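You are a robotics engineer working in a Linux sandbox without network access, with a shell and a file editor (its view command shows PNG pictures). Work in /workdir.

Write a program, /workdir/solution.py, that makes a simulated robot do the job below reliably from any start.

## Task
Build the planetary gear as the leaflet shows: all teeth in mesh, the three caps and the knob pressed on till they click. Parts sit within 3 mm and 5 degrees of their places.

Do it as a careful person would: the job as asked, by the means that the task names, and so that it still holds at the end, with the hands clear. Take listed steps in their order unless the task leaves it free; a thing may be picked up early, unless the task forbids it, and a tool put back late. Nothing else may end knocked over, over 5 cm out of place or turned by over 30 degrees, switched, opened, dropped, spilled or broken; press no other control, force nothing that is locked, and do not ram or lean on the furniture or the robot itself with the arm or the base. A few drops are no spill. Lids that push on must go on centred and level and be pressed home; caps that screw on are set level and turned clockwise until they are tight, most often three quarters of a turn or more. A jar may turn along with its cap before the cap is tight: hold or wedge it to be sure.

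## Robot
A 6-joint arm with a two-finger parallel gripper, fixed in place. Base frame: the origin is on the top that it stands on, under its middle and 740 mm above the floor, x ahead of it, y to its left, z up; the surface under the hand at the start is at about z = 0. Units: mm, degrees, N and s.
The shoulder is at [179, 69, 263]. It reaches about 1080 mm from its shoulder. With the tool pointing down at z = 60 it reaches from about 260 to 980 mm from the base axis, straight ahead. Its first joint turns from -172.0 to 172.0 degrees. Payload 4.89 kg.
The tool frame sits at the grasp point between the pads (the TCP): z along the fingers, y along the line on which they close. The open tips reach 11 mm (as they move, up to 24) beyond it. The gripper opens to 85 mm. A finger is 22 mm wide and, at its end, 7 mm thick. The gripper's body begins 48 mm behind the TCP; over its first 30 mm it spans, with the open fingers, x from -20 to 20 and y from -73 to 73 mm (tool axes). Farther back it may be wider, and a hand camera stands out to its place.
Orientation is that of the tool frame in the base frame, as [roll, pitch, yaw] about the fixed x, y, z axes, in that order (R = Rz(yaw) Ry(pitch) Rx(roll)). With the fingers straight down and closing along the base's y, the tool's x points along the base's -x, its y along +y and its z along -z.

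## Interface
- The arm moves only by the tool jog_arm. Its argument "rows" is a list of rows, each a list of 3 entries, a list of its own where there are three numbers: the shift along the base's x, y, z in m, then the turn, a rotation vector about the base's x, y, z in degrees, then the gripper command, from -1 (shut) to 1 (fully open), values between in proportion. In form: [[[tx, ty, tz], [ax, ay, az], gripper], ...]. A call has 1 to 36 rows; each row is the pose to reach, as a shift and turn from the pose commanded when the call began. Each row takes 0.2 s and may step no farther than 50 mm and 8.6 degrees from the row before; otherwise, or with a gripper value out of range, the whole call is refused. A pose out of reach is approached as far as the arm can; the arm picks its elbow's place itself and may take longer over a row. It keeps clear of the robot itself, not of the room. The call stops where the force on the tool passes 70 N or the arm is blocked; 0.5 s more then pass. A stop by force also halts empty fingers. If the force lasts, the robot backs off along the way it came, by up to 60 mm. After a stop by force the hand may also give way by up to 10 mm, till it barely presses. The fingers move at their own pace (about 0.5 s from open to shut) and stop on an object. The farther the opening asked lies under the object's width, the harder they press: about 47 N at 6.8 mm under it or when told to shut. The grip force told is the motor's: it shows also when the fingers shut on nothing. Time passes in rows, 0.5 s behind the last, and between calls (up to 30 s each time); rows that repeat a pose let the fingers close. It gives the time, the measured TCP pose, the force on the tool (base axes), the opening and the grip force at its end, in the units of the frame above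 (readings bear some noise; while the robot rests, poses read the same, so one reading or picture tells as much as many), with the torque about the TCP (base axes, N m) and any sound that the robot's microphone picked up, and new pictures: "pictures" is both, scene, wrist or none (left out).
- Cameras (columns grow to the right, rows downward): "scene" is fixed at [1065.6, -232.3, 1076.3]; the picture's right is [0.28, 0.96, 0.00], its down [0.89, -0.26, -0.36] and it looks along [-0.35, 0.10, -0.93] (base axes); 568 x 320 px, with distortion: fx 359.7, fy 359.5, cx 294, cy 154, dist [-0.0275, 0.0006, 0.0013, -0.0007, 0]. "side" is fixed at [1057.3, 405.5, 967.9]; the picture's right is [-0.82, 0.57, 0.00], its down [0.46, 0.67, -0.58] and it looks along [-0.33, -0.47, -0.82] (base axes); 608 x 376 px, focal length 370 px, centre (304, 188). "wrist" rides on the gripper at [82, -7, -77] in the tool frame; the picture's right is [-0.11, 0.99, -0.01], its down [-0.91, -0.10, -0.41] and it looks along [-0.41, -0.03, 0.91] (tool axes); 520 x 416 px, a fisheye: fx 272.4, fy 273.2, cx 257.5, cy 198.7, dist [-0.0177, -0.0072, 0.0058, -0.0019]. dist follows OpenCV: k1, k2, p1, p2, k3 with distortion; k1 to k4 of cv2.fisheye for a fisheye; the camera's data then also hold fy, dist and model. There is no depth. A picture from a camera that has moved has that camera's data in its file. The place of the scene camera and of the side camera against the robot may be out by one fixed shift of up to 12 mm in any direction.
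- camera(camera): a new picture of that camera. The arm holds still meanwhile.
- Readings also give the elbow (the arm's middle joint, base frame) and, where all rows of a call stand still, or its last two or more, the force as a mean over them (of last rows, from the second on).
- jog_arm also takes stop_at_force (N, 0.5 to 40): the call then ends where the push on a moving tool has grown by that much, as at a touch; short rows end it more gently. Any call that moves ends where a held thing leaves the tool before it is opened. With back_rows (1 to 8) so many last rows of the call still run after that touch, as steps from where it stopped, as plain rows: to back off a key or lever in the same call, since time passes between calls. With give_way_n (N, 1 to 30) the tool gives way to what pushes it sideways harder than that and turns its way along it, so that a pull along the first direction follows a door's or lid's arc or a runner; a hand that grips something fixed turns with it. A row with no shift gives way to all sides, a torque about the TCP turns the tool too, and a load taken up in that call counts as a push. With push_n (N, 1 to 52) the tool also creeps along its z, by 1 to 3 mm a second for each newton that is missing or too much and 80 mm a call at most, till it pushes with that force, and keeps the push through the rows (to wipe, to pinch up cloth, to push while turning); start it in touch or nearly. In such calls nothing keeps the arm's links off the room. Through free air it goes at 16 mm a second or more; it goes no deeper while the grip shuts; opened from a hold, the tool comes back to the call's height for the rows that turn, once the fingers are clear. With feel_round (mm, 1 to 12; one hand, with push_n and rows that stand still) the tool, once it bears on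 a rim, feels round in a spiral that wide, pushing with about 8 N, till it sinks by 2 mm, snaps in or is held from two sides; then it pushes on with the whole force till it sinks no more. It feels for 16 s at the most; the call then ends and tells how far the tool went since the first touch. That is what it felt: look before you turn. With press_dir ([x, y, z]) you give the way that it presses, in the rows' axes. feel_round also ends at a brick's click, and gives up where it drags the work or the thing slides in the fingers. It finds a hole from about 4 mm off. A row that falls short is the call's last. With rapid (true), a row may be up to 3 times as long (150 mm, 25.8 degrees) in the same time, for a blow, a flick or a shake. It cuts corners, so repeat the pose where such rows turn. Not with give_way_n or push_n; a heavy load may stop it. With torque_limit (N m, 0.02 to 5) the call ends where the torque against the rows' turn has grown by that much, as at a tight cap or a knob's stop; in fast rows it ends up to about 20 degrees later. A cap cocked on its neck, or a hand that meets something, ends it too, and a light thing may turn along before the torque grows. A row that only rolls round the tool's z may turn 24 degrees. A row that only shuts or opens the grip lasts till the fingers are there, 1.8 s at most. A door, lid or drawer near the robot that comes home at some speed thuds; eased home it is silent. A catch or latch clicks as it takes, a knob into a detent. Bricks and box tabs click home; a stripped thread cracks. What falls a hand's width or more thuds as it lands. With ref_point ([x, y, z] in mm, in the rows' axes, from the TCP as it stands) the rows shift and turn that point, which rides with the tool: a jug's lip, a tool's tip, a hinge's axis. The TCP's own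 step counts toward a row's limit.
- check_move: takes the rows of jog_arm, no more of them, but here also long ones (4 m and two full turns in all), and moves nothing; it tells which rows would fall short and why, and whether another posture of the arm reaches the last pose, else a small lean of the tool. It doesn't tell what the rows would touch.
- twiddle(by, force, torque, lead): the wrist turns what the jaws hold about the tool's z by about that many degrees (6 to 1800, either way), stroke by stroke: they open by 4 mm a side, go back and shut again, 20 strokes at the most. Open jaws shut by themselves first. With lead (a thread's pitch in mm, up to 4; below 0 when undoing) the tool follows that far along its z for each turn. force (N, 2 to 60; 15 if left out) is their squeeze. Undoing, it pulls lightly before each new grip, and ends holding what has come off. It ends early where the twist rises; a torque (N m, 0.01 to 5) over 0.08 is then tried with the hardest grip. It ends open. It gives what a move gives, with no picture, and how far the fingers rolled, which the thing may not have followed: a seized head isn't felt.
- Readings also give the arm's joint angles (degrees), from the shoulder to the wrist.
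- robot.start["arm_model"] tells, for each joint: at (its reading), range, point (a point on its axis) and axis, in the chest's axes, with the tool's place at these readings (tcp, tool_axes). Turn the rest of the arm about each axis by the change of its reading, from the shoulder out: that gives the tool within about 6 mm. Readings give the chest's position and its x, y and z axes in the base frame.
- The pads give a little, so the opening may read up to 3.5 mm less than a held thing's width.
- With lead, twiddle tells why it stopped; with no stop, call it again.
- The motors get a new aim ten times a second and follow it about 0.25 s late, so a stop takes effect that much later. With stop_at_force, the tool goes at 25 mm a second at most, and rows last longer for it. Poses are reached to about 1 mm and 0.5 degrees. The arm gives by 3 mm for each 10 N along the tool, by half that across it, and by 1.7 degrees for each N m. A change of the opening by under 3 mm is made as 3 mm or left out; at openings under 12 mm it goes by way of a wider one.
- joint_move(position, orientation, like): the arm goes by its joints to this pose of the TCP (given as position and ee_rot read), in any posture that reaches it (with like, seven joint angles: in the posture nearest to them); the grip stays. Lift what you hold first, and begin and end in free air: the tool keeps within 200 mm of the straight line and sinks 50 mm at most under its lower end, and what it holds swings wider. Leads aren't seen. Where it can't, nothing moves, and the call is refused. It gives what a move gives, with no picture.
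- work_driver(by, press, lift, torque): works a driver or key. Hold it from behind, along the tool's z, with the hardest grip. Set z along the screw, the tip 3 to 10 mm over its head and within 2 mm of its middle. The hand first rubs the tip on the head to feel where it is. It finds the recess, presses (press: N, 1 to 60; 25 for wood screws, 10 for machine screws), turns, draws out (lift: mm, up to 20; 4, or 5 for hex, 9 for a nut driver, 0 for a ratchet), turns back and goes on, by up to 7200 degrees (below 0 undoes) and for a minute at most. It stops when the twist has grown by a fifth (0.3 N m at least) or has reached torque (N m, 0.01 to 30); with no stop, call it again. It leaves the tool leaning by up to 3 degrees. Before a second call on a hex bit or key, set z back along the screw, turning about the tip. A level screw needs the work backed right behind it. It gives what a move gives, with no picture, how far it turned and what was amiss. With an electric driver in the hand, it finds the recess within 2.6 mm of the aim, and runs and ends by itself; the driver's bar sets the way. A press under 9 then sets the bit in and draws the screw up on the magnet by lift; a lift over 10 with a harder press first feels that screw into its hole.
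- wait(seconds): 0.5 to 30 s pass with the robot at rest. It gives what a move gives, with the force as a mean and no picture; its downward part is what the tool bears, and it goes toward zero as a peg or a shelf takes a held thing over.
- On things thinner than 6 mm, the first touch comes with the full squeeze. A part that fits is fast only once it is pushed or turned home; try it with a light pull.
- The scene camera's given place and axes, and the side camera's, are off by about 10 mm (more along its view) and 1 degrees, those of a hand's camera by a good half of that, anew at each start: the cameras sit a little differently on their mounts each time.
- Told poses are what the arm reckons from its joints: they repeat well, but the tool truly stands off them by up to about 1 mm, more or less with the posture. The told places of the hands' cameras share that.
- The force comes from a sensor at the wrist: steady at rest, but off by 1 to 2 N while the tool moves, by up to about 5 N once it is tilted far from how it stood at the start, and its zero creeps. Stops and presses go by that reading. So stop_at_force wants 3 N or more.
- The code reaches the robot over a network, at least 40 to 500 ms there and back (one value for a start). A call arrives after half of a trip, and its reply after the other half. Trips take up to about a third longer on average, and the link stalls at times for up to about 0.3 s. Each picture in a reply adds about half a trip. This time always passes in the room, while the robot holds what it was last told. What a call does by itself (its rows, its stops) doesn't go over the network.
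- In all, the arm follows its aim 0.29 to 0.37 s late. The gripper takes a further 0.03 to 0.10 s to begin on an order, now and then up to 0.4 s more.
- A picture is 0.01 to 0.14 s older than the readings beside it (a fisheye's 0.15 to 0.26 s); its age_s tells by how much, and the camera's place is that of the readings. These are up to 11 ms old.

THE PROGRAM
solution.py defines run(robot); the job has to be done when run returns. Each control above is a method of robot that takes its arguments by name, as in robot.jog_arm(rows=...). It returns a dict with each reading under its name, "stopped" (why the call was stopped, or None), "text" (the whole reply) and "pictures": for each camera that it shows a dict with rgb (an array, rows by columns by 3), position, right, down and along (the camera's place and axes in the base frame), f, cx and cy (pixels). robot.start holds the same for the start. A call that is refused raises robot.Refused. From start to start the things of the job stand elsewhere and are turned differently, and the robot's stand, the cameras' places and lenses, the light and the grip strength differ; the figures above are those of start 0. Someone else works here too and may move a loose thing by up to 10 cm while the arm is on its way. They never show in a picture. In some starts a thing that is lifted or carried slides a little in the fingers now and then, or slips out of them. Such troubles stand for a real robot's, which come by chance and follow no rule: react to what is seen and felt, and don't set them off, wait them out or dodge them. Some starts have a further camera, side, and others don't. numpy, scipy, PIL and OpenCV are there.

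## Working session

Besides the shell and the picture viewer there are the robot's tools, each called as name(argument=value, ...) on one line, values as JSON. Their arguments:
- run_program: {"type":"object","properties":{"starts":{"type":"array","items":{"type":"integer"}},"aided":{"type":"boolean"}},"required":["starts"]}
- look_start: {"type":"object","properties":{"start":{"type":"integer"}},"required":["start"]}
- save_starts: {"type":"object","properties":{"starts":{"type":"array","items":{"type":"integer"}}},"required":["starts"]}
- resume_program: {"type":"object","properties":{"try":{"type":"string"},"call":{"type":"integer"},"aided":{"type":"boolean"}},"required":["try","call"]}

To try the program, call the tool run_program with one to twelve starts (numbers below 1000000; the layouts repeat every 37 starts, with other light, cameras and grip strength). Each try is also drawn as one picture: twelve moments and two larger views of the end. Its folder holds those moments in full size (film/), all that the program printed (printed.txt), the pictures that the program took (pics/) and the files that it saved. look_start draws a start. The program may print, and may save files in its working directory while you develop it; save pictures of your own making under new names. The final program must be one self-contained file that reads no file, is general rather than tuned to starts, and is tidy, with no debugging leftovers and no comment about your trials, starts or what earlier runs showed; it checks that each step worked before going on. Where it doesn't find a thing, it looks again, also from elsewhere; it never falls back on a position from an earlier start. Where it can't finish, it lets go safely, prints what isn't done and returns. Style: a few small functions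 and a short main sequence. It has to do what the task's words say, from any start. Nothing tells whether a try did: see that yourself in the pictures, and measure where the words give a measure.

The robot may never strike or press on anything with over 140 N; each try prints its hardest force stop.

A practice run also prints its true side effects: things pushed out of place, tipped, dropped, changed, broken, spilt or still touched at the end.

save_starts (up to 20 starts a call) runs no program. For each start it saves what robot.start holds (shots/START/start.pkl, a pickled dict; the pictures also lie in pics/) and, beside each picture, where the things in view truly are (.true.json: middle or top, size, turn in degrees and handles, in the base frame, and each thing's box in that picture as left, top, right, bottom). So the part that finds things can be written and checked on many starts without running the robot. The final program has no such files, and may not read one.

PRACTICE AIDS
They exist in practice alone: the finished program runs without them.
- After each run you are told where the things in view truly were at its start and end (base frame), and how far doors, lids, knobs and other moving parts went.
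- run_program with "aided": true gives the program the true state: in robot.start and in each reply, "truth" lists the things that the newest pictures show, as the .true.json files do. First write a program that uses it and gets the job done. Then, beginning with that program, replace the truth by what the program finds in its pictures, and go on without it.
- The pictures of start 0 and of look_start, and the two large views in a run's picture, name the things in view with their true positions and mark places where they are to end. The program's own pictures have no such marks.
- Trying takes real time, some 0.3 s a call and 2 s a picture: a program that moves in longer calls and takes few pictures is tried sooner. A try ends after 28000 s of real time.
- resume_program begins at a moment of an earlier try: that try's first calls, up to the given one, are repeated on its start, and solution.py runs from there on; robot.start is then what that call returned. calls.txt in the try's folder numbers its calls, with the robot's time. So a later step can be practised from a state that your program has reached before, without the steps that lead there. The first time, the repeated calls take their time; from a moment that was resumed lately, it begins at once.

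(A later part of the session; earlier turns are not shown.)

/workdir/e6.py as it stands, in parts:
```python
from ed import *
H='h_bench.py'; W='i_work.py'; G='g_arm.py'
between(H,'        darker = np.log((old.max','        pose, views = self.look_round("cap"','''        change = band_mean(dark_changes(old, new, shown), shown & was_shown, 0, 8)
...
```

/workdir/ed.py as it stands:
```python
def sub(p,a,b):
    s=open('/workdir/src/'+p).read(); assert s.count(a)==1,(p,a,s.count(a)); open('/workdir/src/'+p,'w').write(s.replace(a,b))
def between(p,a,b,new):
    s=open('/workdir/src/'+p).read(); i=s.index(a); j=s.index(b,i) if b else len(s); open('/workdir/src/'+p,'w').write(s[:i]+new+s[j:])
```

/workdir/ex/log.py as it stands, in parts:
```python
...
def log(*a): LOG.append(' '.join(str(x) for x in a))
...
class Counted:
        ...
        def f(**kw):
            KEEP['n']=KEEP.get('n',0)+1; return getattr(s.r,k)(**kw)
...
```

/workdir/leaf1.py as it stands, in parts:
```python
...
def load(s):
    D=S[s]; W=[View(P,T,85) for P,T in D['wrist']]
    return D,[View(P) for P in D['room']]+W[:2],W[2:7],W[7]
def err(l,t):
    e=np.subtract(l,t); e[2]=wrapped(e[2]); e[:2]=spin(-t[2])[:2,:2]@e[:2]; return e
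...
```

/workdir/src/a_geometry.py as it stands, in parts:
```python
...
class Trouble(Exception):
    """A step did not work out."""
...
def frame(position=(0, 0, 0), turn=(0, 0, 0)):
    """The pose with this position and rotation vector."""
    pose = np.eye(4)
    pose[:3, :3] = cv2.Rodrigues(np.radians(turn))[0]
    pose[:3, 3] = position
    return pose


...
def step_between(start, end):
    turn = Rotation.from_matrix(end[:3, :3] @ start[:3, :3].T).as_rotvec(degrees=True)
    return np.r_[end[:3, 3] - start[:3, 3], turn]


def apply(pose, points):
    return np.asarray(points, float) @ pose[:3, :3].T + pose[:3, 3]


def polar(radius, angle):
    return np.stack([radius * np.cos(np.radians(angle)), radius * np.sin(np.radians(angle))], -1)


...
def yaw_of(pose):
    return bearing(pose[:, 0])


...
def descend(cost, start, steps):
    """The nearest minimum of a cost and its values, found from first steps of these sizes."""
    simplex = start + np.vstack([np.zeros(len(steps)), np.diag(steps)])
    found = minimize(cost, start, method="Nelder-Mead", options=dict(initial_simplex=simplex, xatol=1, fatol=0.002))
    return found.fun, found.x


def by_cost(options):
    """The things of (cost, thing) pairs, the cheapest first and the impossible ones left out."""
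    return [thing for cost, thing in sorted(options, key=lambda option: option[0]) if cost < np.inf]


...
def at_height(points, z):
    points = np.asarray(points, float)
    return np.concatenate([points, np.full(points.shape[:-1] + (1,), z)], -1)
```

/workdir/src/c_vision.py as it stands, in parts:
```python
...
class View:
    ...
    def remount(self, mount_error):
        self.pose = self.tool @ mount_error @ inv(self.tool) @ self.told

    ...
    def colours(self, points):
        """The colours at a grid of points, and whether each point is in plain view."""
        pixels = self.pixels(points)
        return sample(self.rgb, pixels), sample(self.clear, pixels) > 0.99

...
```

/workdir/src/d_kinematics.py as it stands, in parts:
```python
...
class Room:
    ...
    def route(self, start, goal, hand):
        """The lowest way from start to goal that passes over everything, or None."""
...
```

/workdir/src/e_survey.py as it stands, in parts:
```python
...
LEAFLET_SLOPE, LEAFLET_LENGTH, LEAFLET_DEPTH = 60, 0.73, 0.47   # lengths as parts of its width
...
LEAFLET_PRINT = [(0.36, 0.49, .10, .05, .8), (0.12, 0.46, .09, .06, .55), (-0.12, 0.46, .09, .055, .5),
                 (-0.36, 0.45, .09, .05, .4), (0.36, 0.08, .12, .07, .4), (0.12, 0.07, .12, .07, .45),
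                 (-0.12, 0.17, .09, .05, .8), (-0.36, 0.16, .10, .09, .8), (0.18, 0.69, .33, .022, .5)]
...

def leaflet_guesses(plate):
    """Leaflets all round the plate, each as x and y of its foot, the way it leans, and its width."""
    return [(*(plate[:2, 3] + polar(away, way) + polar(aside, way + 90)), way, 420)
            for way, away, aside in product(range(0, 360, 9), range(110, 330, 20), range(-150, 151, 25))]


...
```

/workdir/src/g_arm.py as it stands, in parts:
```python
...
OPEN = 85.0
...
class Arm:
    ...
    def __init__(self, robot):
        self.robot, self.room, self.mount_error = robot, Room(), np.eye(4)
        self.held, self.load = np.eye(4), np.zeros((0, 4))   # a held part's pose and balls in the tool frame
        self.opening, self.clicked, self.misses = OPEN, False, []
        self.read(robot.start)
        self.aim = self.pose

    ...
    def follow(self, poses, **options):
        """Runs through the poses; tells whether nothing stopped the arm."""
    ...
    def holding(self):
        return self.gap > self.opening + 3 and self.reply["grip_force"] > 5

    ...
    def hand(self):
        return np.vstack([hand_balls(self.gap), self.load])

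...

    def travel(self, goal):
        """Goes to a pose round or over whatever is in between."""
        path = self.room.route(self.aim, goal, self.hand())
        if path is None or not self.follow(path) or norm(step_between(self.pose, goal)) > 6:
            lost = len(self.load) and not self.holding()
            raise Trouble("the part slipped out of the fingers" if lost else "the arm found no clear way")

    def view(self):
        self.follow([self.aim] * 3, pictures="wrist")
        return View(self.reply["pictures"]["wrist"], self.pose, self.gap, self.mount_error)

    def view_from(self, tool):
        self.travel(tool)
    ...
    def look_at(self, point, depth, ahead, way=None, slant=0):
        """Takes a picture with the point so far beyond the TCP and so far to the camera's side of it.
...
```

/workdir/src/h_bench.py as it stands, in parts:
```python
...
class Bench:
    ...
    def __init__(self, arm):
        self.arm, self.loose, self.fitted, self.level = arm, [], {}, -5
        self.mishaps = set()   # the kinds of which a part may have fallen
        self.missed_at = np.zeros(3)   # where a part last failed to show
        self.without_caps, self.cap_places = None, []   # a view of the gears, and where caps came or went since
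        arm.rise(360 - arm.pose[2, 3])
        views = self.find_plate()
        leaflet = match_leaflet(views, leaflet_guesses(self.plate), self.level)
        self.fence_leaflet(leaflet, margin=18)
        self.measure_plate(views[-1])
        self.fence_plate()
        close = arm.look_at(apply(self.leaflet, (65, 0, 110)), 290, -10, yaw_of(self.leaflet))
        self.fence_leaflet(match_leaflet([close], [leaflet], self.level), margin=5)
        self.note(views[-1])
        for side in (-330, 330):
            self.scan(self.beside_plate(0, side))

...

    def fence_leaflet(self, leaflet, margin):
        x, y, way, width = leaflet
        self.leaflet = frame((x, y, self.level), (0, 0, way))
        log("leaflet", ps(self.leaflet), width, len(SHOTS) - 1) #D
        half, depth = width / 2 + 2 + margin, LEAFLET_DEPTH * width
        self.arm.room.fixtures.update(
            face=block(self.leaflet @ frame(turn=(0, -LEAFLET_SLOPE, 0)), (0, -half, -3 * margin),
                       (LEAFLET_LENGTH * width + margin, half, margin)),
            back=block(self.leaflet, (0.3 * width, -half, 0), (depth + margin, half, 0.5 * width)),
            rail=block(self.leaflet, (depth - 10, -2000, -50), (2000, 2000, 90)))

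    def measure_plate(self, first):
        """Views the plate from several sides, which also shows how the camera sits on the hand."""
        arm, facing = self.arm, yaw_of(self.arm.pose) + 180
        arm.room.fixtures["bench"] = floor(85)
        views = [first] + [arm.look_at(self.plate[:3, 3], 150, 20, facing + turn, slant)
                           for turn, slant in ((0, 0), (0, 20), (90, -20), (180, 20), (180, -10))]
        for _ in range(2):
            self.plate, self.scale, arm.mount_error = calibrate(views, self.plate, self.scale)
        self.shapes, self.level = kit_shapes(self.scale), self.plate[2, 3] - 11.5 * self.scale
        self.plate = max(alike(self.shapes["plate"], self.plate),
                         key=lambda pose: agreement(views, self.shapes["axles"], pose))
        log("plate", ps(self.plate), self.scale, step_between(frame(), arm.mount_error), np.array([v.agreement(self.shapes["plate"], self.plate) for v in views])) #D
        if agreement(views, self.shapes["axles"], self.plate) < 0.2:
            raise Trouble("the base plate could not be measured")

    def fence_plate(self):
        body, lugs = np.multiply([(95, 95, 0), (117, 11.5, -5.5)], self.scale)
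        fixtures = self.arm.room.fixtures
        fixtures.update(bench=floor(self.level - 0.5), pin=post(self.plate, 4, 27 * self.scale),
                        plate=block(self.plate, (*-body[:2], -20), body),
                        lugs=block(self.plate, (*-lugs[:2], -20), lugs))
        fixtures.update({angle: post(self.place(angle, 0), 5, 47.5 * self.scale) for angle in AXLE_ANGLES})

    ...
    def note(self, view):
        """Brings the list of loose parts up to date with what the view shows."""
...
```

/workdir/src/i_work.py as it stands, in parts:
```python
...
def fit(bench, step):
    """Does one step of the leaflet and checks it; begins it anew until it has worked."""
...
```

```bash
cd /workdir && cat src/a_geometry.py src/c_vision.py src/d_kinematics.py; cat leaf1.py leaf2.py ed.py build.sh
```

```text
"""Builds the planetary gear: ring, planets, sun, carrier, caps and knob.

Lengths are in mm and angles in degrees; poses are 4 x 4 matrices in the base frame.
"""
from collections import namedtuple
from contextlib import contextmanager, suppress
from functools import cache, partial
from itertools import product

import cv2
import numpy as np
from numpy.linalg import inv, norm
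from scipy.optimize import minimize
from scipy.spatial.transform import Rotation


class Trouble(Exception):
    """A step did not work out."""


# ---------------------------------------------------------------- geometry

def frame(position=(0, 0, 0), turn=(0, 0, 0)):
    """The pose with this position and rotation vector."""
    pose = np.eye(4)
    pose[:3, :3] = cv2.Rodrigues(np.radians(turn))[0]
    pose[:3, 3] = position
    return pose


def spin(angle):
    return frame(turn=(0, 0, angle))


def raised(pose, height):
    return frame((0, 0, height)) @ pose


def nudged(pose, step):
    """The pose shifted by step[:3] and turned about its own origin by step[3:6]."""
    moved = frame(turn=step[3:6]) @ pose
    moved[:3, 3] = pose[:3, 3] + step[:3]
    return moved


def step_between(start, end):
    turn = Rotation.from_matrix(end[:3, :3] @ start[:3, :3].T).as_rotvec(degrees=True)
    return np.r_[end[:3, 3] - start[:3, 3], turn]


def apply(pose, points):
    return np.asarray(points, float) @ pose[:3, :3].T + pose[:3, 3]


def polar(radius, angle):
    return np.stack([radius * np.cos(np.radians(angle)), radius * np.sin(np.radians(angle))], -1)


def bearing(vector):
    return np.degrees(np.arctan2(vector[1], vector[0]))


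def yaw_of(pose):
    return bearing(pose[:, 0])


def tilt_of(pose):
    return np.degrees(np.arccos(np.clip(pose[2, 2], -1, 1)))


def wrapped(angle, period=360):
    return (angle + period / 2) % period - period / 2


def unit(vectors):
    return vectors / np.maximum(norm(vectors, axis=-1, keepdims=True), 1e-9)


def descend(cost, start, steps):
    """The nearest minimum of a cost and its values, found from first steps of these sizes."""
    simplex = start + np.vstack([np.zeros(len(steps)), np.diag(steps)])
    found = minimize(cost, start, method="Nelder-Mead", options=dict(initial_simplex=simplex, xatol=1, fatol=0.002))
    return found.fun, found.x


def by_cost(options):
    """The things of (cost, thing) pairs, the cheapest first and the impossible ones left out."""
    return [thing for cost, thing in sorted(options, key=lambda option: option[0]) if cost < np.inf]


def grid(centre, half, cell):
    marks = np.arange(-half, half + cell / 2, cell)
    return np.stack(np.meshgrid(marks, marks), -1) + centre


def at_height(points, z):
    points = np.asarray(points, float)
    return np.concatenate([points, np.full(points.shape[:-1] + (1,), z)], -1)


# ---------------------------------------------------------------- measuring in pictures

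def tip_reach(gap):
    """How far the fingertips stand beyond the TCP; they swing on 57 mm links."""
    return np.sqrt(57.2 ** 2 - (gap / 2 - 5.6) ** 2) - 33


def sample(image, pixels):
    pixels = pixels.astype(np.float32)
    return cv2.remap(image, pixels[..., 0], pixels[..., 1], cv2.INTER_LINEAR)


class View:
    """A picture with its camera; a wrist view also knows the tool's pose and the fingers."""

    def __init__(self, picture, tool=None, gap=None, mount_error=np.eye(4)):
        self.lens, self.tool, self.gap = picture, tool, gap
        self.told = frame(picture["position"])
        self.told[:3, :3] = Rotation.from_matrix(np.c_[picture["right"], picture["down"], picture["along"]]).as_matrix()
        self.rgb = cv2.GaussianBlur(np.asarray(picture["rgb"], np.float32), (0, 0), 0.6)
        self.slopes = [cv2.Scharr(self.rgb, -1, 1 - k, k, scale=1 / 32) for k in (0, 1)]
        self.pose = self.told
        self.clear = np.zeros(self.rgb.shape[:2], np.float32)
        self.clear[3:-3, 3:-3] = 1
        if tool is not None:
            self.remount(mount_error)
            self.mask_hand()

    def remount(self, mount_error):
        self.pose = self.tool @ mount_error @ inv(self.tool) @ self.told

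    def mask_hand(self):
        """Marks the fingers, the palm and the fisheye's black corners as showing nothing."""
        half, tip = self.gap / 2, tip_reach(self.gap)
        boxes = [((-11.5, 11.5), (half, half + 8), (tip + 0.5, tip - 20)),
                 ((-11.5, 11.5), (half, half + 16), (tip - 20, tip - 42)),
                 ((-20, 20), (half - 2, half + 32), (tip - 42, tip - 70)),
                 ((-30, 30), (0, 75), (-48, -70))]
        for (xs, ys, zs), side in product(boxes, (1, -1)):
            corners = self.pixels(apply(self.tool, np.array(list(product(xs, ys, zs))) * (1, side, 1)))
            hull = cv2.convexHull(np.round(corners).astype(np.int32))
            cv2.fillPoly(self.clear, [hull], 0)
            cv2.polylines(self.clear, [hull], True, 0, 5)
        rows, columns = np.indices(self.clear.shape)
        self.clear[np.hypot(rows - rows.mean(), columns - columns.mean()) > 0.53 * columns.max()] = 0

    def pixels(self, points):
        x, y, z = np.moveaxis(apply(inv(self.pose), points), -1, 0)
        k = self.lens.get("dist", np.zeros(5))
        if self.lens.get("model") == "fisheye":
            off = np.maximum(np.hypot(x, y), 1e-9)
            angle = np.arctan2(off, z)
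            gain = angle * np.polyval([k[3], k[2], k[1], k[0], 1], np.minimum(angle, 1.4) ** 2) / off
            u, v = x * gain, y * gain
        else:
            x, y = np.clip([x, y] / np.maximum(z, 1), -1.3, 1.3)
            r2 = x * x + y * y
            gain = np.polyval([k[4], k[1], k[0], 1], r2) + 2 * k[2] * y + 2 * k[3] * x
            u, v = x * gain + k[3] * r2, y * gain + k[2] * r2
        return np.stack([self.lens["f"] * u + self.lens["cx"],
                         self.lens.get("fy", self.lens["f"]) * v + self.lens["cy"]], -1)

    def colours(self, points):
        """The colours at a grid of points, and whether each point is in plain view."""
        pixels = self.pixels(points)
        return sample(self.rgb, pixels), sample(self.clear, pixels) > 0.99

    def light(self, pose, radius):
        """The mean brightness on a circle round the pose's z axis."""
        return self.colours(apply(pose, at_height(disc(radius), 0))[None])[0].mean() + 1

    def outline(self, shape, pose):
        """The shape's edge points in view, their pixels and the edges' normals there."""
        points, ways = shape.edges(apply(inv(pose), self.pose[:3, 3]))
        pixels = self.pixels(apply(pose, points))
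        normals = unit(self.pixels(apply(pose, points + 0.1 * ways)) - pixels)[:, ::-1] * (1, -1)
        shown = sample(self.clear, pixels[None])[0] > 0.99
        shown[0] |= not shown.any()
        return points[shown], pixels[shown], normals[shown]

    def contrast(self, pixels, normals):
        """The colour slope across each edge, for a row of pixels per edge point."""
        return norm(sum(sample(self.slopes[k], pixels) * normals[:, k, None, None] for k in (0, 1)), axis=-1)

    def edge_match(self, pixels, normals):
        """Near 1 on an edge that runs the expected way, near 0 on plain or random ground."""
        across = self.contrast(pixels, normals)
        along = self.contrast(pixels, normals[:, ::-1] * (1, -1))
        return (across - along) / (across + along + 5)

    def shifted_match(self, shape, pose, shifts):
        """The mean edge match along the shape's outline for each level shift of the pose."""
        points, pixels, normals = self.outline(shape, pose)
        some = np.unique(np.linspace(0, len(points) - 1, min(250, 10 ** 6 // len(shifts))).astype(int))
        flow = np.stack([self.pixels(apply(pose, points[some]) + way) - pixels[some] for way in np.eye(3)[:2]], 1)
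        return self.edge_match(pixels[some, None] + shifts @ flow, normals[some]).sum(0) / max(len(some), 25)

    def nearest_edges(self, shape, pose, reach):
        """Pairs the shape's edge points with the picture's edges up to reach pixels away."""
        points, pixels, normals = self.outline(shape, pose)
        steps = np.arange(-reach - 1, reach + 1.5)
        slope = self.contrast(pixels[:, None] + normals[:, None] * steps[:, None], normals)
        before, here, after = slope[:, :-2], slope[:, 1:-1], slope[:, 2:]
        merit = here * ((here >= before) & (here > after) & (here > 2.5)) * np.exp(-(steps[1:-1] / reach) ** 2)
        best = np.arange(len(points)), merit.argmax(1)
        offset = steps[1:-1][best[1]] + 0.5 * ((after - before) / np.maximum(2 * here - before - after, 1e-3))[best]
        found = pixels + normals * np.clip(offset, -reach - 1, reach + 1)[:, None]
        weight = np.maximum(self.edge_match(found[:, None], normals)[:, 0], 0) * (merit[best] > 0)
        return points, found, normals, weight

    def misfit(self, pose, pairs, scale=1):
        points, found, normals, _ = pairs
        return ((self.pixels(apply(pose, points * scale)) - found) * normals).sum(1)

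    def agreement(self, shape, pose):
        """How much of the shape's outline lies on edges of the picture, from 0 to 1."""
        pairs = self.nearest_edges(shape, pose, 2)
        return (pairs[3] * np.exp(-(self.misfit(pose, pairs) / 1.2) ** 2)).sum() / max(len(pairs[3]), 25)


def agreement(views, shape, pose):
    return np.mean([view.agreement(shape, pose) for view in views])


def search(views, shape, poses, radius, spacing=1.0):
    """The best match among these poses, each shifted over the bench by up to radius."""
    shifts = grid(0, radius, spacing).reshape(-1, 2)
    matches = ((sum(view.shifted_match(shape, pose, shifts) for view in views), pose) for pose in poses)
    return by_cost((-match.max(), frame(at_height(shifts[match.argmax()], 0)) @ pose) for match, pose in matches)[0]


def solve(misfit, weight, values, slack):
    """Robust least squares; slack tells how far from zero each value is expected to lie."""
    weight = weight * 400 / max(weight.sum(), 50)
    for _ in range(4):
        errors = misfit(values)
        slopes = np.stack([(misfit(values + 1e-3 * way) - errors) * 1e3 for way in np.eye(len(values))], 1)
        trust = weight / (1 + (errors / max(0.4, 1.5 * np.median(np.abs(errors)))) ** 2)
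        stiffness = 1 / np.maximum(slack, 1e-4) ** 2
        values = values - np.linalg.solve(slopes.T * trust @ slopes + np.diag(stiffness),
                                          slopes.T @ (trust * errors) + stiffness * values)
    return values


def refine(views, shape, pose, slack, reaches=(3, 2, 2)):
    """Moves the pose, within slack (x, y, z and three turns), onto the pictures' edges."""
    step = np.zeros(6)
    for reach in reaches:
        pairs = [view.nearest_edges(shape, nudged(pose, step), reach) for view in views]

        def misfit(values):
            return np.concatenate([v.misfit(nudged(pose, values), p) for v, p in zip(views, pairs)])
        step = solve(misfit, np.concatenate([p[3] for p in pairs]), step, np.array(slack))
    return nudged(pose, step)


def calibrate(views, plate, scale):
    """Fits the plate's pose, the kit's scale and the wrist camera's mount to several views."""
    values = np.zeros(13)
    slack = np.array([20, 20, 20, 0.02, 0.02, 10, 5, 5, 5, 0.7, 0.7, 0.7, 10])
    shape = kit_shapes(scale)["plate"]
    seen = [refine([view], shape, search([view], shape, [plate], 30, 1.5), (9, 9, 9, 1, 1, 2), (9, 6, 4, 2))
            for view in views]
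    for reach in (3, 4, 2, 2):
        grown = 1 + values[12] / 100
        shape = kit_shapes(scale * grown)["plate"]
        pairs = [view.nearest_edges(shape, pose, reach) for view, pose in zip(views, seen)]

        def misfit(trial):
            for view in views:
                view.remount(frame(trial[6:9], trial[9:12]))
            return np.concatenate([v.misfit(nudged(plate, trial), p, (1 + trial[12] / 100) / grown)
                                   for v, p in zip(views, pairs)])
        values = solve(misfit, np.concatenate([p[3] for p in pairs]), values, slack)
        misfit(values)
        seen = [nudged(plate, values)] * len(views)
    return seen[0], scale * (1 + values[12] / 100), frame(values[6:9], values[9:12])


def alike(shape, pose):
    """The poses in which the part is just the same as in this one."""
    return [pose @ spin(angle) for angle in np.arange(0, 359, shape.period or 15)]


def turns_of(shape, pose, spacing=1.3):
    """The pose turned through one period of the shape, in steps of spacing at its rim."""
    count = int(np.radians(shape.period) * shape.radius / spacing) + 1
    return [pose @ spin(shape.period * k / count) for k in range(count)]


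# ---------------------------------------------------------------- the arm's reach and room

SHOULDER = np.array([60.0, 0.0, 263.0])
UPPER_ARM, FOREARM, WRIST_ASIDE, WRIST_LINK, HAND = 425.0, 392.0, 134.0, 100.0, 242.0
DOWN = frame(turn=(0, 180, 0))


def to_posture(tool):
    """Swing, the wrist's reach and rise in the arm's plane, and the hand's pitch, cant and roll."""
    x, z = tool[:3, 0], tool[:3, 2]
    wrist = tool[:3, 3] - HAND * z - SHOULDER
    swing = bearing(wrist) - np.degrees(np.arcsin(min(WRIST_ASIDE / norm(wrist[:2]), 1)))
    ahead, aside = spin(swing)[:3, :2].T
    link = unit(np.cross(z, aside))
    root = wrist - WRIST_LINK * link
    return np.array([swing, root @ ahead, root[2], bearing((link @ ahead, link[2])),
                     np.degrees(np.arcsin(z @ aside)), bearing((-link @ x, np.cross(-link, x) @ z))])


def wrist_frame(posture):
    swing, reach, rise, pitch = posture[:4]
    return frame(SHOULDER, (0, 0, swing)) @ frame((reach, WRIST_ASIDE, rise), (0, -pitch, 0))


def from_posture(posture):
    return (wrist_frame(posture) @ frame((WRIST_LINK, 0, 0), (posture[4], 0, 0)) @ DOWN
            @ frame((0, 0, HAND), (0, 0, posture[5])))


def in_reach(posture):
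    swing, reach, rise, _, cant, roll = posture
    return reach > 150 and np.hypot(reach, rise) < 809 and max(abs(swing), abs(roll)) < 169 and abs(cant) < 60


@cache
def hand_balls(gap):
    """The fingers, palm, camera and flange as balls (x, y, z, radius) in the tool frame."""
    half, tip = gap / 2, tip_reach(gap)
    side = [(x, half + 3.5, tip - 3.5, 3.5) for x in (-8, 0, 8)]
    side += [(x, half + r, tip - back, r) for x in (-6, 6) for back, r in ((13, 5), (27, 7))]
    side += [(0, half + 16, tip - 48, 16), (0, 35 + 0.22 * gap, -48, 20), (0, 22, -68, 22)]
    middle = [(84, 0, -88, 30), (55, 0, -115, 30), (-8, 0, -105, 46), (-6, 0, -145, 58), (0, 0, -195, 66)]
    return np.vstack([side, np.multiply(side, (1, -1, 1, 1)), middle])


def moved_balls(pose, balls):
    return np.c_[apply(pose, balls[:, :3]), balls[:, 3]]


def arm_balls(posture):
    """The upper arm, elbow, forearm and wrist as balls in the base frame."""
    swing, reach, rise = posture[:3]
    span = np.hypot(reach, rise)
    bend = np.arccos(np.clip((UPPER_ARM ** 2 + span ** 2 - FOREARM ** 2) / (2 * UPPER_ARM * span), -1, 1))
    x, z = polar(UPPER_ARM, bearing((reach, rise)) + np.degrees(bend))
    links = np.vstack([np.linspace((x / 3, 138, z / 3, 40), (x, 138, z, 40), 14),
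                       np.linspace((x, 195, z, 83), (x, 95, z, 76), 4), (x, 55, z, 59), (x, 20, z, 59),
                       np.linspace((x, 7, z, 44), (reach, 7, rise, 40), 14)])
    wrist = np.array([(0, -WRIST_ASIDE, 0, 63), (0, -65, 0, 50), (0, 0, 0, 63), (WRIST_LINK, 0, 0, 70)])
    return np.vstack([moved_balls(frame(SHOULDER, (0, 0, swing)), links), moved_balls(wrist_frame(posture), wrist)])


def block(pose, low, high, rounding=0):
    """An obstacle: the box between two corners in a frame, grown sideways by rounding."""
    middle = np.add(low, high) / 2
    return np.r_[inv(pose @ frame(middle))[:3].ravel(), high - middle, rounding]


def post(pose, radius, top):
    return block(pose, (0, 0, 0), (0, 0, top), radius)


def floor(level):
    return post(frame((0, 0, level - 600)), 3000, 600)


def distances(blocks, balls):
    """How far each ball is from each obstacle; below zero where they overlap."""
    blocks = np.array(blocks)
    local = blocks[:, :12].reshape(-1, 3, 4) @ np.c_[balls[:, :3], np.ones(len(balls))].T
    x, y, z = np.moveaxis(np.abs(local) - blocks[:, 12:15, None], 1, 0)

    def beyond(a, b):
        return np.hypot(np.maximum(a, 0), np.maximum(b, 0)) + np.minimum(np.maximum(a, b), 0)
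    return beyond(beyond(x, y) - blocks[:, 15:], z) - balls[:, 3]


def sweep(start, end):
    """Tool poses from one posture to the other, in steps that fit a row."""
    count = 1
    while True:
        poses = [from_posture(posture) for posture in np.linspace(start, end, count + 1)]
        steps = np.array([step_between(a, b) for a, b in zip(poses, poses[1:])])
        excess = max(norm(steps[:, :3], axis=1).max() / 42, norm(steps[:, 3:], axis=1).max() / 7.5)
        if excess <= 1:
            return poses[1:] if excess > 1e-3 else []
        count = int(count * excess) + 1


def lifted(tool, level):
    """The tool's posture raised to a level, and drawn in if the arm is too short for that."""
    posture = to_posture(raised(tool, max(level - tool[2, 3], 0)))
    posture[1] = min(posture[1], np.sqrt(811 ** 2 - posture[2] ** 2))
    return posture


class Room:
    """What the arm has to keep clear of: fixtures by name, and the loose parts."""
    LEEWAY = {"face": 8}   # the margin round the leaflet's face may be used up where there is no other way

    def __init__(self):
        self.fixtures = {"bench": floor(300),
                         "stand": block(frame(), (-147, -212, 0), (147, 137, 102)),
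                         "column": post(frame((*SHOULDER[:2], 0)), 80, 350),
                         "pole": post(frame((-90, -170, 0)), 36, 1500)}
        self.loose = []

    def gaps(self, tool, hand):
        balls = np.vstack([moved_balls(tool, hand), arm_balls(to_posture(tool))])
        return distances([*self.fixtures.values(), *self.loose], balls).min(1)

    def awkwardness(self, tool, hand):
        """A cost that grows near obstacles and joint limits, and is infinite beyond them."""
        posture = to_posture(tool)
        gaps = self.gaps(tool, hand) if in_reach(posture) else np.array([-1])
        if any(gap < -self.LEEWAY.get(name, 0) for name, gap in zip(self.fixtures, gaps)):
            return np.inf
        limits = (abs(posture[5]) - 169) / 10, (np.hypot(*posture[1:3]) - 809) / 15, (150 - posture[1]) / 25
        return (30 * np.exp(-gaps / 3) + 6 * np.exp(-gaps / 25)).sum() + 8 * np.exp(limits).sum()

    def route(self, start, goal, hand):
        """The lowest way from start to goal that passes over everything, or None."""
        least = np.minimum(np.minimum(self.gaps(start, hand), self.gaps(goal, hand)) - 1.5, 14)
        for order, lift in product(range(3), (0, 25, 50, 80, 120, 170, 230, 300, 380)):
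            up, over = (lifted(pose, min(start[2, 3], goal[2, 3]) + lift) for pose in (start, goal))
            corner = (up, np.r_[over[0], up[1:]], np.r_[up[0], over[1:]])[order]
            stops = [to_posture(start), up, corner, over, to_posture(goal)]
            path = [start] + [pose for a, b in zip(stops, stops[1:]) for pose in sweep(a, b)]
            halfway = (nudged(a, step_between(a, b) / 2) for a, b in zip(path, path[1:]))
            if all((self.gaps(pose, hand) >= least).all() for pose in [*path, *halfway]):
                return path[1:] or [goal]
        return None


from dev import *
S=pickle.load(open('leafset.pkl','rb'))
across, up = np.meshgrid(np.linspace(-.49, .49, 40), np.linspace(.01, LEAFLET_LENGTH - .01, 30))
ink = sum(dark / (1 + (((across - a) / w) ** 2 + ((up - u) / h) ** 2) ** 3) for a, u, w, h, dark in LEAFLET_PRINT)
face = apply(frame(turn=(0, -LEAFLET_SLOPE, 0)), at_height(np.stack([up, across], -1), 0))
def one(view,leaflet,level=-5):
    x, y, way, width = leaflet
    rgb, shown = view.colours(apply(frame((x, y, level), (0, 0, way)), face * width))
    if shown.mean()<=0.2: return 0,shown.mean()
    light = rgb.mean(2)[shown]
    return np.cov(light, ink[shown])[0, 1] / (light.std() + 1) / ink[shown].std(), shown.mean()
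def mis(views,l,level=-5): return sum(np.prod(one(v,l,level)) for v in views)
def load(s):
    D=S[s]; W=[View(P,T,85) for P,T in D['wrist']]
    return D,[View(P) for P in D['room']]+W[:2],W[2:7],W[7]
def err(l,t):
    e=np.subtract(l,t); e[2]=wrapped(e[2]); e[:2]=spin(-t[2])[:2,:2]@e[:2]; return e
if __name__=='__main__':
  for s in sorted(S)[int(sys.argv[1])::2]:
    D,views,pv,close=load(s); t=time.time()
    G=leaflet_guesses(D['plate']); sc=np.array([mis(views[:1],g) for g in G]); o=np.argsort(sc)
    res=[descend(lambda l:mis(views,l),G[i],(12,12,4,20)) for i in o[:8]]
    good=[norm(err(l,D['leaflet'])[:2])<25 for c,l in res]
    c0,l0=descend(lambda l:mis(views,l),D['leaflet'],(12,12,4,20))
    c1,l1=descend(lambda l:mis([close],l,D['level']),l0,(12,12,4,20))
    print(s,''.join('x.'[1-g] for g in good),f'true {c0:.2f}',np.array([one(v,l0) for v in views]).T.ravel(),f'false {min([c for (c,l),g in zip(res,good) if not g]+[0]):.2f}','close',np.array(one(close,l1,D['level'])),err(l0,D['leaflet']).round(),flush=True)
from leaf1 import *
rng=np.random.default_rng(int(sys.argv[1]))
def many(views,G,level=-5):
    G=np.array(G); tot=np.zeros(len(G))
    for i in range(0,len(G),400):
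        g=G[i:i+400]; c,s_=np.cos(np.radians(g[:,2]))[:,None],np.sin(np.radians(g[:,2]))[:,None]; f=face.reshape(-1,3)*420
        P=np.stack([g[:,:1]+c*f[:,0]-s_*f[:,1],g[:,1:2]+s_*f[:,0]+c*f[:,1],level+0*c+f[:,2]],-1)
        for v in views:
            rgb,sh=v.colours(P); L=rgb.mean(2); n=np.maximum(sh.sum(1),2); k=ink.ravel()[None]
            mL,mk=(L*sh).sum(1)/n,(k*sh).sum(1)/n
            dL,dk=(L-mL[:,None])*sh,(k-mk[:,None])*sh
            r=(dL*dk).sum(1)/n/(np.sqrt((dL**2).sum(1)/n)+1)/np.sqrt((dk**2).sum(1)/n+1e-9)
            tot[i:i+400]+=r*sh.mean(1)*(sh.mean(1)>0.2)
    return tot
for s in sorted(S)[int(sys.argv[1])::2]:
    D,views,pv,close=load(s); out=[]
    for rep in range(2):
        V=views if rep==0 else [views[0]]+views[-2:]
        G=leaflet_guesses(frame(rng.uniform(-10,10,3))@D['plate']); o=np.argsort(many(V,G))
        res=[descend(lambda l:mis(V,l),G[i],(12,12,4,20)) for i in o[:12]]
        good=[norm(err(l,D['leaflet'])[:2])<40 for c,l in res]
        out.append(''.join('x.'[1-g] for g in good)+f' {min([c for (c,l),g in zip(res,good) if g]+[0]):.2f} {min([c for (c,l),g in zip(res,good) if not g]+[0]):.2f}')
    o=np.argsort(many([close],G))
    res=[descend(lambda l:mis([close],l),G[i],(12,12,4,20)) for i in o[:24]]
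    good=[norm(err(l,D['leaflet'])[:2])<20 for c,l in res]
    out.append(''.join('x.'[1-g] for g in good[:12])+f' {min([c for (c,l),g in zip(res,good) if g]+[0]):.2f} {min([c for (c,l),g in zip(res,good) if not g]+[0]):.2f}')
    print(s,' | '.join(out),err(by_cost(res)[0],D['leaflet']).round(),flush=True)
def sub(p,a,b):
    s=open('/workdir/src/'+p).read(); assert s.count(a)==1,(p,a,s.count(a)); open('/workdir/src/'+p,'w').write(s.replace(a,b))
def between(p,a,b,new):
    s=open('/workdir/src/'+p).read(); i=s.index(a); j=s.index(b,i) if b else len(s); open('/workdir/src/'+p,'w').write(s[:i]+new+s[j:])
#!/bin/bash
# build.sh dev|final
cd /workdir
if [ "$1" = final ]; then cat src/[a-y]_*.py | grep -v ' #D$' > solution.py; else cat src/[a-y]_*.py ex/log.py $2 > solution.py; fi
mkdir -p bak; tar czf bak/src_$(date +%d%H%M%S).tgz src
python3 -c "import solution"; wc -l solution.py
python3 lint.py
```

```bash
cd /workdir && cat runs/02[0-9]_*/printed.txt runs/03[01]_*/printed.txt | grep -E "^(Going on|Stopped)" | sort | uniq -c | sort -rn | head -40; ls runs/031_start135; head -5 runs/031_start135/calls.txt; cat ex/log.py
```

```text
    106 Going on with the cap: the cap has to be stood upright first.
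     84 Going on with the cap: the part slipped out of the fingers.
     49 Going on with the cap: the cap was hemmed in.
     37 Going on with the cap: the fingers did not get hold of the part.
     18 Going on with the carrier: the part slipped out of the fingers.
     16 Going on with the sun: no sun is in sight.
     16 Going on with the knob: the part slipped out of the fingers.
     16 Going on with the cap: no cap is in sight.
     15 Going on with the planet: the part slipped out of the fingers.
     13 Going on with the sun: the part slipped out of the fingers.
     13 Going on with the ring: the part slipped out of the fingers.
     12 Going on with the knob: the knob has to be stood upright first.
     12 Going on with the cap: the cap has moved.
     11 Going on with the sun: the sun has to be stood upright first.
      9 Going on with the planet: the planet seems to have moved.
      9 Going on with the planet: the planet has to be stood upright first.
      9 Going on with the knob: no knob is in sight.
      7 Going on with the carrier: no carrier is in sight.
      7 Going on with the cap: the fingers met something beside the part.
      6 Going on with the ring: the ring seems to have moved.
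      5 Going on with the sun: -1.0036185117342882 is not a number from -1 to 1.
      4 Going on with the sun: the arm found no clear way.
      3 Going on with the planet: the planet has moved.
      2 Going on with the ring: the ring has moved.
      2 Going on with the cap: the cap seems to have moved.
      1 Stopped: the sun could not be fitted. Not fitted: sun, carrier, cap, cap, cap, knob.
      1 Going on with the sun: the sun seems to have moved.
      1 Going on with the sun: the sun does not go down on its seat.
      1 Going on with the ring: the ring does not go down on its seat.
      1 Going on with the planet: the fingers did not get hold of the part.
      1 Going on with the planet: the arm found no clear way.
      1 Going on with the knob: the knob seems to have moved.
      1 Going on with the knob: the knob has moved.
      1 Going on with the knob: the knob does not go down on its seat.
      1 Going on with the carrier: the carrier has moved.
calls.txt
film
film.png
pics
printed.txt
solution.py
1 1.1 s jog_arm
2 1.3 s camera
3 1.6 s camera
4 3.1 s jog_arm
5 3.6 s check_move


import pickle,time,traceback
np.set_printoptions(suppress=True,precision=2,linewidth=190)
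STD=('stopped','text','t','position','ee_rot','force','torque','finger_gap','grip_force','joint angles','elbow','chest position','chest axes','pictures','truth',"joints allow a turn about the tool's z of")
KN={'ring gear':'ring','planet gear':'planet','sun gear':'sun','planet carrier':'carrier','axle cap':'cap','drive knob':'knob'}
def ps(p): return f"({p[0,3]:.2f},{p[1,3]:.2f},{p[2,3]:.2f}) yaw {yaw_of(p):.1f} tilt {tilt_of(p):.1f}"
SHOTS=[]; REC=[]; KEEP={}; LOG=[]; CALLS=[]
def log(*a): LOG.append(' '.join(str(x) for x in a))
def truth(arm,kind,p):
    T=[t for t in arm.reply.get('truth',[]) if KN.get(t['name'])==kind]
    if not T: return ''
    t=min(T,key=lambda t:norm(np.array(t['centre'])-p[:3,3])); c=np.array(t['centre'],float)
    if kind=='carrier': c[:2]+=polar(10.1*t['size'][0]/88.1,t['yaw']-90)
    return f"TRUE-EST {c-apply(p,(0,0,t['size'][2]/2))} yaw {t['yaw']} tilt {t['tilt']}"
_view=Arm.view
def _v(s):
    v=_view(s); v.n=len(SHOTS); SHOTS.append(s.reply); return v
Arm.view=_v
_read=Arm.read
def _r(s,L):
    _read(s,L); CALLS.append(f"{KEEP.get('n',0)} t {L['t']} {L['position']} {L['ee_rot']} F {L['force']} gap {L['finger_gap']} {L['grip_force']} {L.get('heard','')} {(L['stopped'] or '')[:70]} {'PIC%d'%len(SHOTS) if L.get('pictures') else ''}")
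    P=[v for k,v in L.items() if 'hardest' in k]
    if P and P!=KEEP.get('P'): KEEP['P']=P; log('   PRESS',P,CALLS[-1]); print('ARM PRESS',P,L['t'])
    if L.get('heard') or (L['stopped'] and 'changed' not in L['stopped']): log('   !',CALLS[-1])
Arm.read=_r
class Counted:
    def __init__(s,r): s.r=r; s.start=r.start; s.Refused=r.Refused
    def __getattr__(s,k):
        def f(**kw):
            KEEP['n']=KEEP.get('n',0)+1; return getattr(s.r,k)(**kw)
        return f
_run=run
def run(robot):
    t=time.process_time()
    try: _run(Counted(robot))
    except Exception: log(traceback.format_exc()); print(traceback.format_exc()[-60:])
    finally:
        log('cpu',time.process_time()-t)
        open('log.txt','w').write('\n'.join(LOG)+'\n'); open('moves.txt','w').write('\n'.join(CALLS)+'\n'); b=KEEP.get('bench')
        for L in SHOTS: L['pictures']['wrist']['rgb']=None
        pickle.dump(dict(shots=SHOTS,rec=REC,**(dict(plate=b.plate,scale=b.scale,err=b.arm.mount_error,level=b.level,leaflet=b.leaflet,fixtures={k:v for k,v in b.arm.room.fixtures.items() if isinstance(k,str)}) if b else {})),open('rec.pkl','wb'))
```

```bash
cd /workdir && cat > e7.py <<'EOF'
from ed import *
between('e_survey.py','def leaflet_guesses(plate):','', '''def leaflet_guesses(plate, turn, aways, asides):
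    """Leaflets all round the plate, each as x and y of its foot, the way it leans, and its width."""
    return [(*(plate[:2, 3] + polar(away, way) + polar(aside, way + 90)), way, 420)
            for way, away, aside in product(range(0, 360, turn), aways, asides)]


def match_leaflet(view, guesses, level):
    """Fits the leaflet's print to the picture from the likeliest guesses; a mismatch of -1 is a perfect fit."""
    across, up = np.meshgrid(np.linspace(-.49, .49, 40), np.linspace(.01, LEAFLET_LENGTH - .01, 30))
    ink = sum(dark / (1 + (((across - a) / w) ** 2 + ((up - u) / h) ** 2) ** 3) for a, u, w, h, dark in LEAFLET_PRINT)
    face = apply(frame(turn=(0, -LEAFLET_SLOPE, 0)), at_height(np.stack([up, across], -1), 0))

    def mismatch(leaflet):
        x, y, way, width = leaflet
        rgb, shown = view.colours(apply(frame((x, y, level), (0, 0, way)), face * width))
        if shown.mean() < 0.2:
            return 0
        light = rgb.mean(2)[shown]
        return np.cov(light, ink[shown])[0, 1] / (light.std() + 1) / ink[shown].std() * shown.mean()

    fits = [descend(mismatch, guess, (12, 12, 4, 20)) for guess in sorted(guesses, key=mismatch)[:12]]
    return min(fits, key=lambda fit: fit[0])


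''')
between('h_bench.py','''        leaflet = match_leaflet(views, leaflet_guesses''','''        self.note(views[-1])''','''        leaflet, close = self.find_leaflet(views)
        self.fence_leaflet(leaflet, margin=18)
        self.measure_plate(views[-1])
        self.fence_plate()
        close.remount(arm.mount_error)
        self.fence_leaflet(match_leaflet(close, [leaflet], self.level)[1], margin=5)
''')
sub('h_bench.py','''    def fence_leaflet(self''','''    def find_leaflet(self, views):
        """The leaflet and a close view of it; looks where the far views hint at it, then all round the plate."""
        guesses = leaflet_guesses(self.plate, 9, range(110, 330, 20), range(-150, 151, 25))
        hints = by_cost(match_leaflet(view, guesses, self.level) for view in views)
        for *foot, way, _ in hints + leaflet_guesses(self.plate, 45, [190], [0]):
            with suppress(Trouble):
                close = self.arm.look_at((*(foot + polar(65, way)), self.level + 110), 290, -10, way)
                mismatch, leaflet = match_leaflet(close, guesses, self.level)
                log("leaflet hint", np.array([*foot, way]), round(mismatch, 2), leaflet) #D
                if mismatch < -0.6:
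                    return leaflet, close
        raise Trouble("the leaflet is not in sight")

    def fence_leaflet(self''')
sub('h_bench.py','arm, facing = self.arm, yaw_of(self.arm.pose) + 180','arm, facing = self.arm, yaw_of(first.tool) + 180')
sub('g_arm.py','self.opening, self.clicked, self.misses = OPEN, False, []','self.opening, self.clicked, self.misses, self.knocks = OPEN, False, [], 0')
between('g_arm.py','    def travel(self, goal):','    def view(self):','''    def travel(self, goal):
        """Goes to a pose round or over whatever is in between."""
        if self.knocks > 1:
            raise Trouble("the arm keeps meeting something that it has not seen")
        path = self.room.route(self.aim, goal, self.hand())
        if path is None or not self.follow(path) or norm(step_between(self.pose, goal)) > 6:
            if len(self.load) and not self.holding():
                raise Trouble("the part slipped out of the fingers")
            self.knocks += bool(path and self.stopped)
            raise Trouble("the arm found no clear way")

''')
EOF
python3 e7.py && ./build.sh dev && cat > leaf4.py <<'EOF'
from leaf1 import *
for s in sorted(S)[int(sys.argv[1])::2]:
    D,views,pv,close=load(s); t=time.time()
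    G=leaflet_guesses(D['plate'], 9, range(110, 330, 20), range(-150, 151, 25))
    H=sorted([match_leaflet(v,G,-5) for v in views],key=lambda f:f[0])
    c,l=match_leaflet(close,G,-5)
    print(s,' '.join(f"{'x' if norm(err(l_,D['leaflet'])[:2])<50 and abs(err(l_,D['leaflet'])[2])<15 else '.'}{c_:.2f}" for c_,l_ in H),f'| {c:.2f}',err(l,D['leaflet']).round(),f'{time.time()-t:.0f}s',flush=True)
EOF
export OMP_NUM_THREADS=1; (timeout 560 python3 leaf4.py 0 > l0.txt 2>&1 &) ; timeout 560 python3 leaf4.py 1 > l1.txt 2>&1; cat l0.txt l1.txt | sort -n
```

```text
1516 solution.py
unused: ['__getattr__']
0 x-0.76 x-0.73 x-0.45 .-0.45 | -0.74 [-4.  3.  0. -9.] 6s
1 x-0.80 x-0.77 .-0.47 .-0.32 | -0.77 [-5.  1. -0. -1.] 6s
2 x-0.77 x-0.76 x-0.47 x-0.42 | -0.74 [ -1.   3.   1. -11.] 6s
3 x-0.78 x-0.78 x-0.55 x-0.46 | -0.77 [ 2.  4. -0. -4.] 6s
4 x-0.81 x-0.76 x-0.46 .-0.34 | -0.76 [ 8. -0.  1. -6.] 6s
5 x-0.75 x-0.68 x-0.55 x-0.55 | -0.74 [ -3.   4.   1. -14.] 6s
6 x-0.78 x-0.69 x-0.52 x-0.49 | -0.76 [ 7.  0. -0. -4.] 6s
7 x-0.78 x-0.77 x-0.30 .-0.26 | -0.75 [-2. -1. -0. -1.] 6s
8 x-0.79 x-0.76 .-0.38 x-0.37 | -0.77 [-4.  1. -0. -1.] 6s
9 x-0.79 x-0.76 x-0.62 x-0.34 | -0.73 [-6.  4. -0.  1.] 6s
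10 x-0.76 x-0.66 x-0.56 x-0.26 | -0.75 [-3. -1.  1. -1.] 6s
11 x-0.78 x-0.75 x-0.60 x-0.59 | -0.74 [ 2. -6. -0. -4.] 6s
12 x-0.78 x-0.77 x-0.69 .-0.49 | -0.77 [-0. -1.  0. -6.] 6s
13 x-0.75 x-0.74 x-0.57 .-0.29 | -0.76 [-5. -1.  0. -7.] 6s
14 x-0.80 x-0.75 x-0.65 x-0.45 | -0.78 [ -3.  -4.  -0. -10.] 7s
15 x-0.81 x-0.78 .-0.77 .-0.29 | -0.78 [-3. -5.  0. -6.] 7s
16 x-0.78 x-0.78 x-0.67 .-0.31 | -0.75 [1. 5. 0. 1.] 7s
17 x-0.78 x-0.77 x-0.61 .-0.37 | -0.78 [ 7. -3. -0. -3.] 6s
18 x-0.81 x-0.58 x-0.57 .-0.30 | -0.75 [ 5. -2.  0. -2.] 7s
19 x-0.77 x-0.63 x-0.55 .-0.33 | -0.76 [ 0. -3. -1. -2.] 7s
20 x-0.78 x-0.77 x-0.66 x-0.48 | -0.75 [  1.  -5.   0. -11.] 6s
21 x-0.80 x-0.79 x-0.73 x-0.41 | -0.77 [-4. -5. -0. -9.] 6s
22 x-0.77 x-0.77 x-0.61 x-0.52 | -0.75 [-1.  2.  0.  4.] 6s
23 x-0.77 x-0.58 x-0.46 x-0.42 | -0.76 [-3. -5. -0.  1.] 6s
24 x-0.79 x-0.75 x-0.60 .-0.30 | -0.73 [ -9. -11.  -0.   0.] 6s
25 x-0.78 x-0.78 .-0.40 .-0.31 | -0.77 [-14.  -6.   1.   1.] 6s
26 x-0.77 x-0.75 x-0.74 x-0.69 | -0.78 [  3.   6.   1. -16.] 7s
27 x-0.78 x-0.60 x-0.55 x-0.50 | -0.74 [-1. -9.  0. -7.] 7s
28 x-0.75 x-0.72 x-0.67 .-0.31 | -0.72 [-11.  -6.  -0.  -0.] 6s
29 x-0.79 x-0.78 x-0.77 x-0.34 | -0.71 [ 2.  5.  0. -7.] 7s
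30 x-0.76 x-0.65 x-0.62 .-0.32 | -0.76 [ 5.  2. -1. -1.] 6s
31 x-0.75 x-0.69 x-0.49 x-0.34 | -0.76 [-4. -5.  1. -7.] 6s
32 x-0.76 x-0.75 x-0.74 x-0.38 | -0.38 [  3.  -3.   1. -25.] 6s
33 x-0.79 x-0.76 x-0.54 x-0.51 | -0.35 [  4. -12.   2. -44.] 6s
34 x-0.73 x-0.60 x-0.58 x-0.29 | -0.76 [-4. -1.  1. -4.] 6s
35 x-0.81 x-0.76 x-0.35 .-0.30 | -0.17 [-327. -240.  176.   41.] 6s
36 x-0.77 x-0.69 x-0.69 x-0.58 | -0.28 [-161. -281.  -88.   -8.] 6s
38 x-0.76 x-0.76 x-0.45 .-0.37 | -0.77 [-2. -3.  0. -4.] 6s
43 x-0.78 x-0.77 x-0.56 .-0.35 | -0.75 [-11.   7.  -1.  -0.] 6s
44 x-0.76 x-0.72 x-0.68 .-0.34 | -0.76 [  2.  -4.   1. -15.] 6s
45 x-0.77 .-0.77 .-0.47 .-0.32 | -0.74 [  4.   1.   0. -11.] 7s
46 x-0.78 x-0.75 x-0.50 x-0.37 | -0.71 [  9.  -5.   1. -11.] 6s
50 x-0.78 x-0.77 x-0.62 .-0.33 | -0.77 [-8. -1.  1. -4.] 6s
52 x-0.76 x-0.73 x-0.69 .-0.28 | -0.75 [  6.   4.   1. -13.] 6s
55 .-0.74 x-0.73 .-0.44 .-0.31 | -0.78 [-4. -0.  0. -1.] 6s
62 x-0.78 x-0.71 x-0.57 x-0.36 | -0.78 [-3. -4.  0. -9.] 7s
71 x-0.71 x-0.68 x-0.60 x-0.39 | -0.73 [ 1.  1. -0. -5.] 6s
72 x-0.81 x-0.78 x-0.43 .-0.33 | -0.75 [ 3. -5.  0.  2.] 6s
75 x-0.79 x-0.77 x-0.60 x-0.45 | -0.74 [ -6.  -6.   1. -10.] 6s
76 x-0.78 x-0.77 x-0.61 x-0.54 | -0.74 [ 3. -0.  1. -7.] 6s
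89 x-0.80 x-0.79 x-0.43 .-0.32 | -0.76 [-2. -3. -0. -7.] 6s
111 x-0.75 x-0.70 x-0.40 x-0.33 | -0.75 [-1. -4.  0. -4.] 6s
112 x-0.67 x-0.62 x-0.53 x-0.34 | -0.74 [ 11.   1.   1. -17.] 6s
113 x-0.75 x-0.55 x-0.53 .-0.31 | -0.76 [ 10.  -1.   0. -13.] 6s
114 x-0.79 x-0.78 x-0.55 .-0.36 | -0.74 [-8. -8. -0. -1.] 6s
115 x-0.79 x-0.76 x-0.68 x-0.42 | -0.76 [ 7. -0. -0. -7.] 6s
116 x-0.77 x-0.75 x-0.72 x-0.67 | -0.76 [  6.   0.  -0. -27.] 6s
117 x-0.81 .-0.56 x-0.50 x-0.45 | -0.79 [  3.   4.  -0. -10.] 6s
118 x-0.77 x-0.56 x-0.36 .-0.32 | -0.77 [-8. -4.  0. -3.] 6s
119 x-0.81 x-0.78 x-0.50 .-0.36 | -0.76 [ -0.   6.  -0. -10.] 6s
120 x-0.77 x-0.75 x-0.60 x-0.48 | -0.72 [  2.   1.  -1. -15.] 6s
121 x-0.78 x-0.78 x-0.39 .-0.38 | -0.76 [-1. -5.  1. -3.] 6s
122 x-0.77 x-0.73 x-0.46 x-0.33 | -0.76 [ 1.  2. -1. -9.] 6s
123 x-0.77 x-0.77 x-0.67 x-0.38 | -0.75 [  6.  -0.   1. -14.] 6s
124 x-0.79 x-0.78 x-0.64 x-0.59 | -0.78 [ 5. -0.  1. -7.] 6s
125 x-0.73 x-0.57 .-0.37 x-0.34 | -0.76 [-3.  1.  0. -1.] 6s
126 x-0.80 x-0.75 x-0.52 x-0.35 | -0.76 [-2.  5. -0. -5.] 6s
127 x-0.81 x-0.76 x-0.63 x-0.44 | -0.78 [ 1.  6. -0. -8.] 6s
128 x-0.78 x-0.77 x-0.58 .-0.44 | -0.77 [1. 1. 0. 1.] 6s
129 x-0.80 x-0.77 x-0.43 .-0.34 | -0.73 [ 0. -1.  0. -5.] 6s
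130 x-0.77 x-0.76 x-0.72 .-0.31 | -0.75 [  2.  -3.  -1. -19.] 6s
131 x-0.79 x-0.78 .-0.33 .-0.30 | -0.77 [-4. -4.  0. -2.] 6s
132 x-0.77 x-0.75 x-0.74 x-0.51 | -0.76 [ 3.  1. -1. -8.] 7s
133 x-0.76 x-0.74 x-0.40 .-0.24 | -0.72 [-5. -3. -0.  4.] 6s
134 x-0.80 x-0.74 x-0.58 x-0.51 | -0.76 [ 0.  4. -0. -6.] 6s
135 x-0.76 x-0.64 x-0.64 .-0.42 | -0.44 [-197.  246.  130. -120.] 6s
136 x-0.81 x-0.80 x-0.78 .-0.28 | -0.78 [-3.  1.  1. -6.] 6s
137 x-0.77 x-0.73 x-0.68 x-0.43 | -0.75 [-4. -1. -0. -4.] 6s
138 x-0.78 x-0.76 x-0.59 x-0.40 | -0.73 [ 9.  0. -0. -4.] 7s
139 x-0.79 x-0.75 .-0.41 .-0.33 | -0.77 [-4.  4. -1. -9.] 7s
140 .-0.80 x-0.77 .-0.31 x-0.31 | -0.78 [ 1. -5.  1. -2.] 6s
141 x-0.75 x-0.69 x-0.57 x-0.42 | -0.74 [-9.  0. -0. -6.] 6s
142 x-0.77 x-0.57 x-0.47 x-0.44 | -0.77 [ 1. -1.  1. -7.] 6s
143 x-0.77 x-0.60 x-0.58 .-0.32 | -0.74 [-3. -4.  1.  5.] 6s
145 x-0.77 x-0.77 x-0.75 x-0.44 | -0.74 [ 2. -6.  1. -1.] 6s
```

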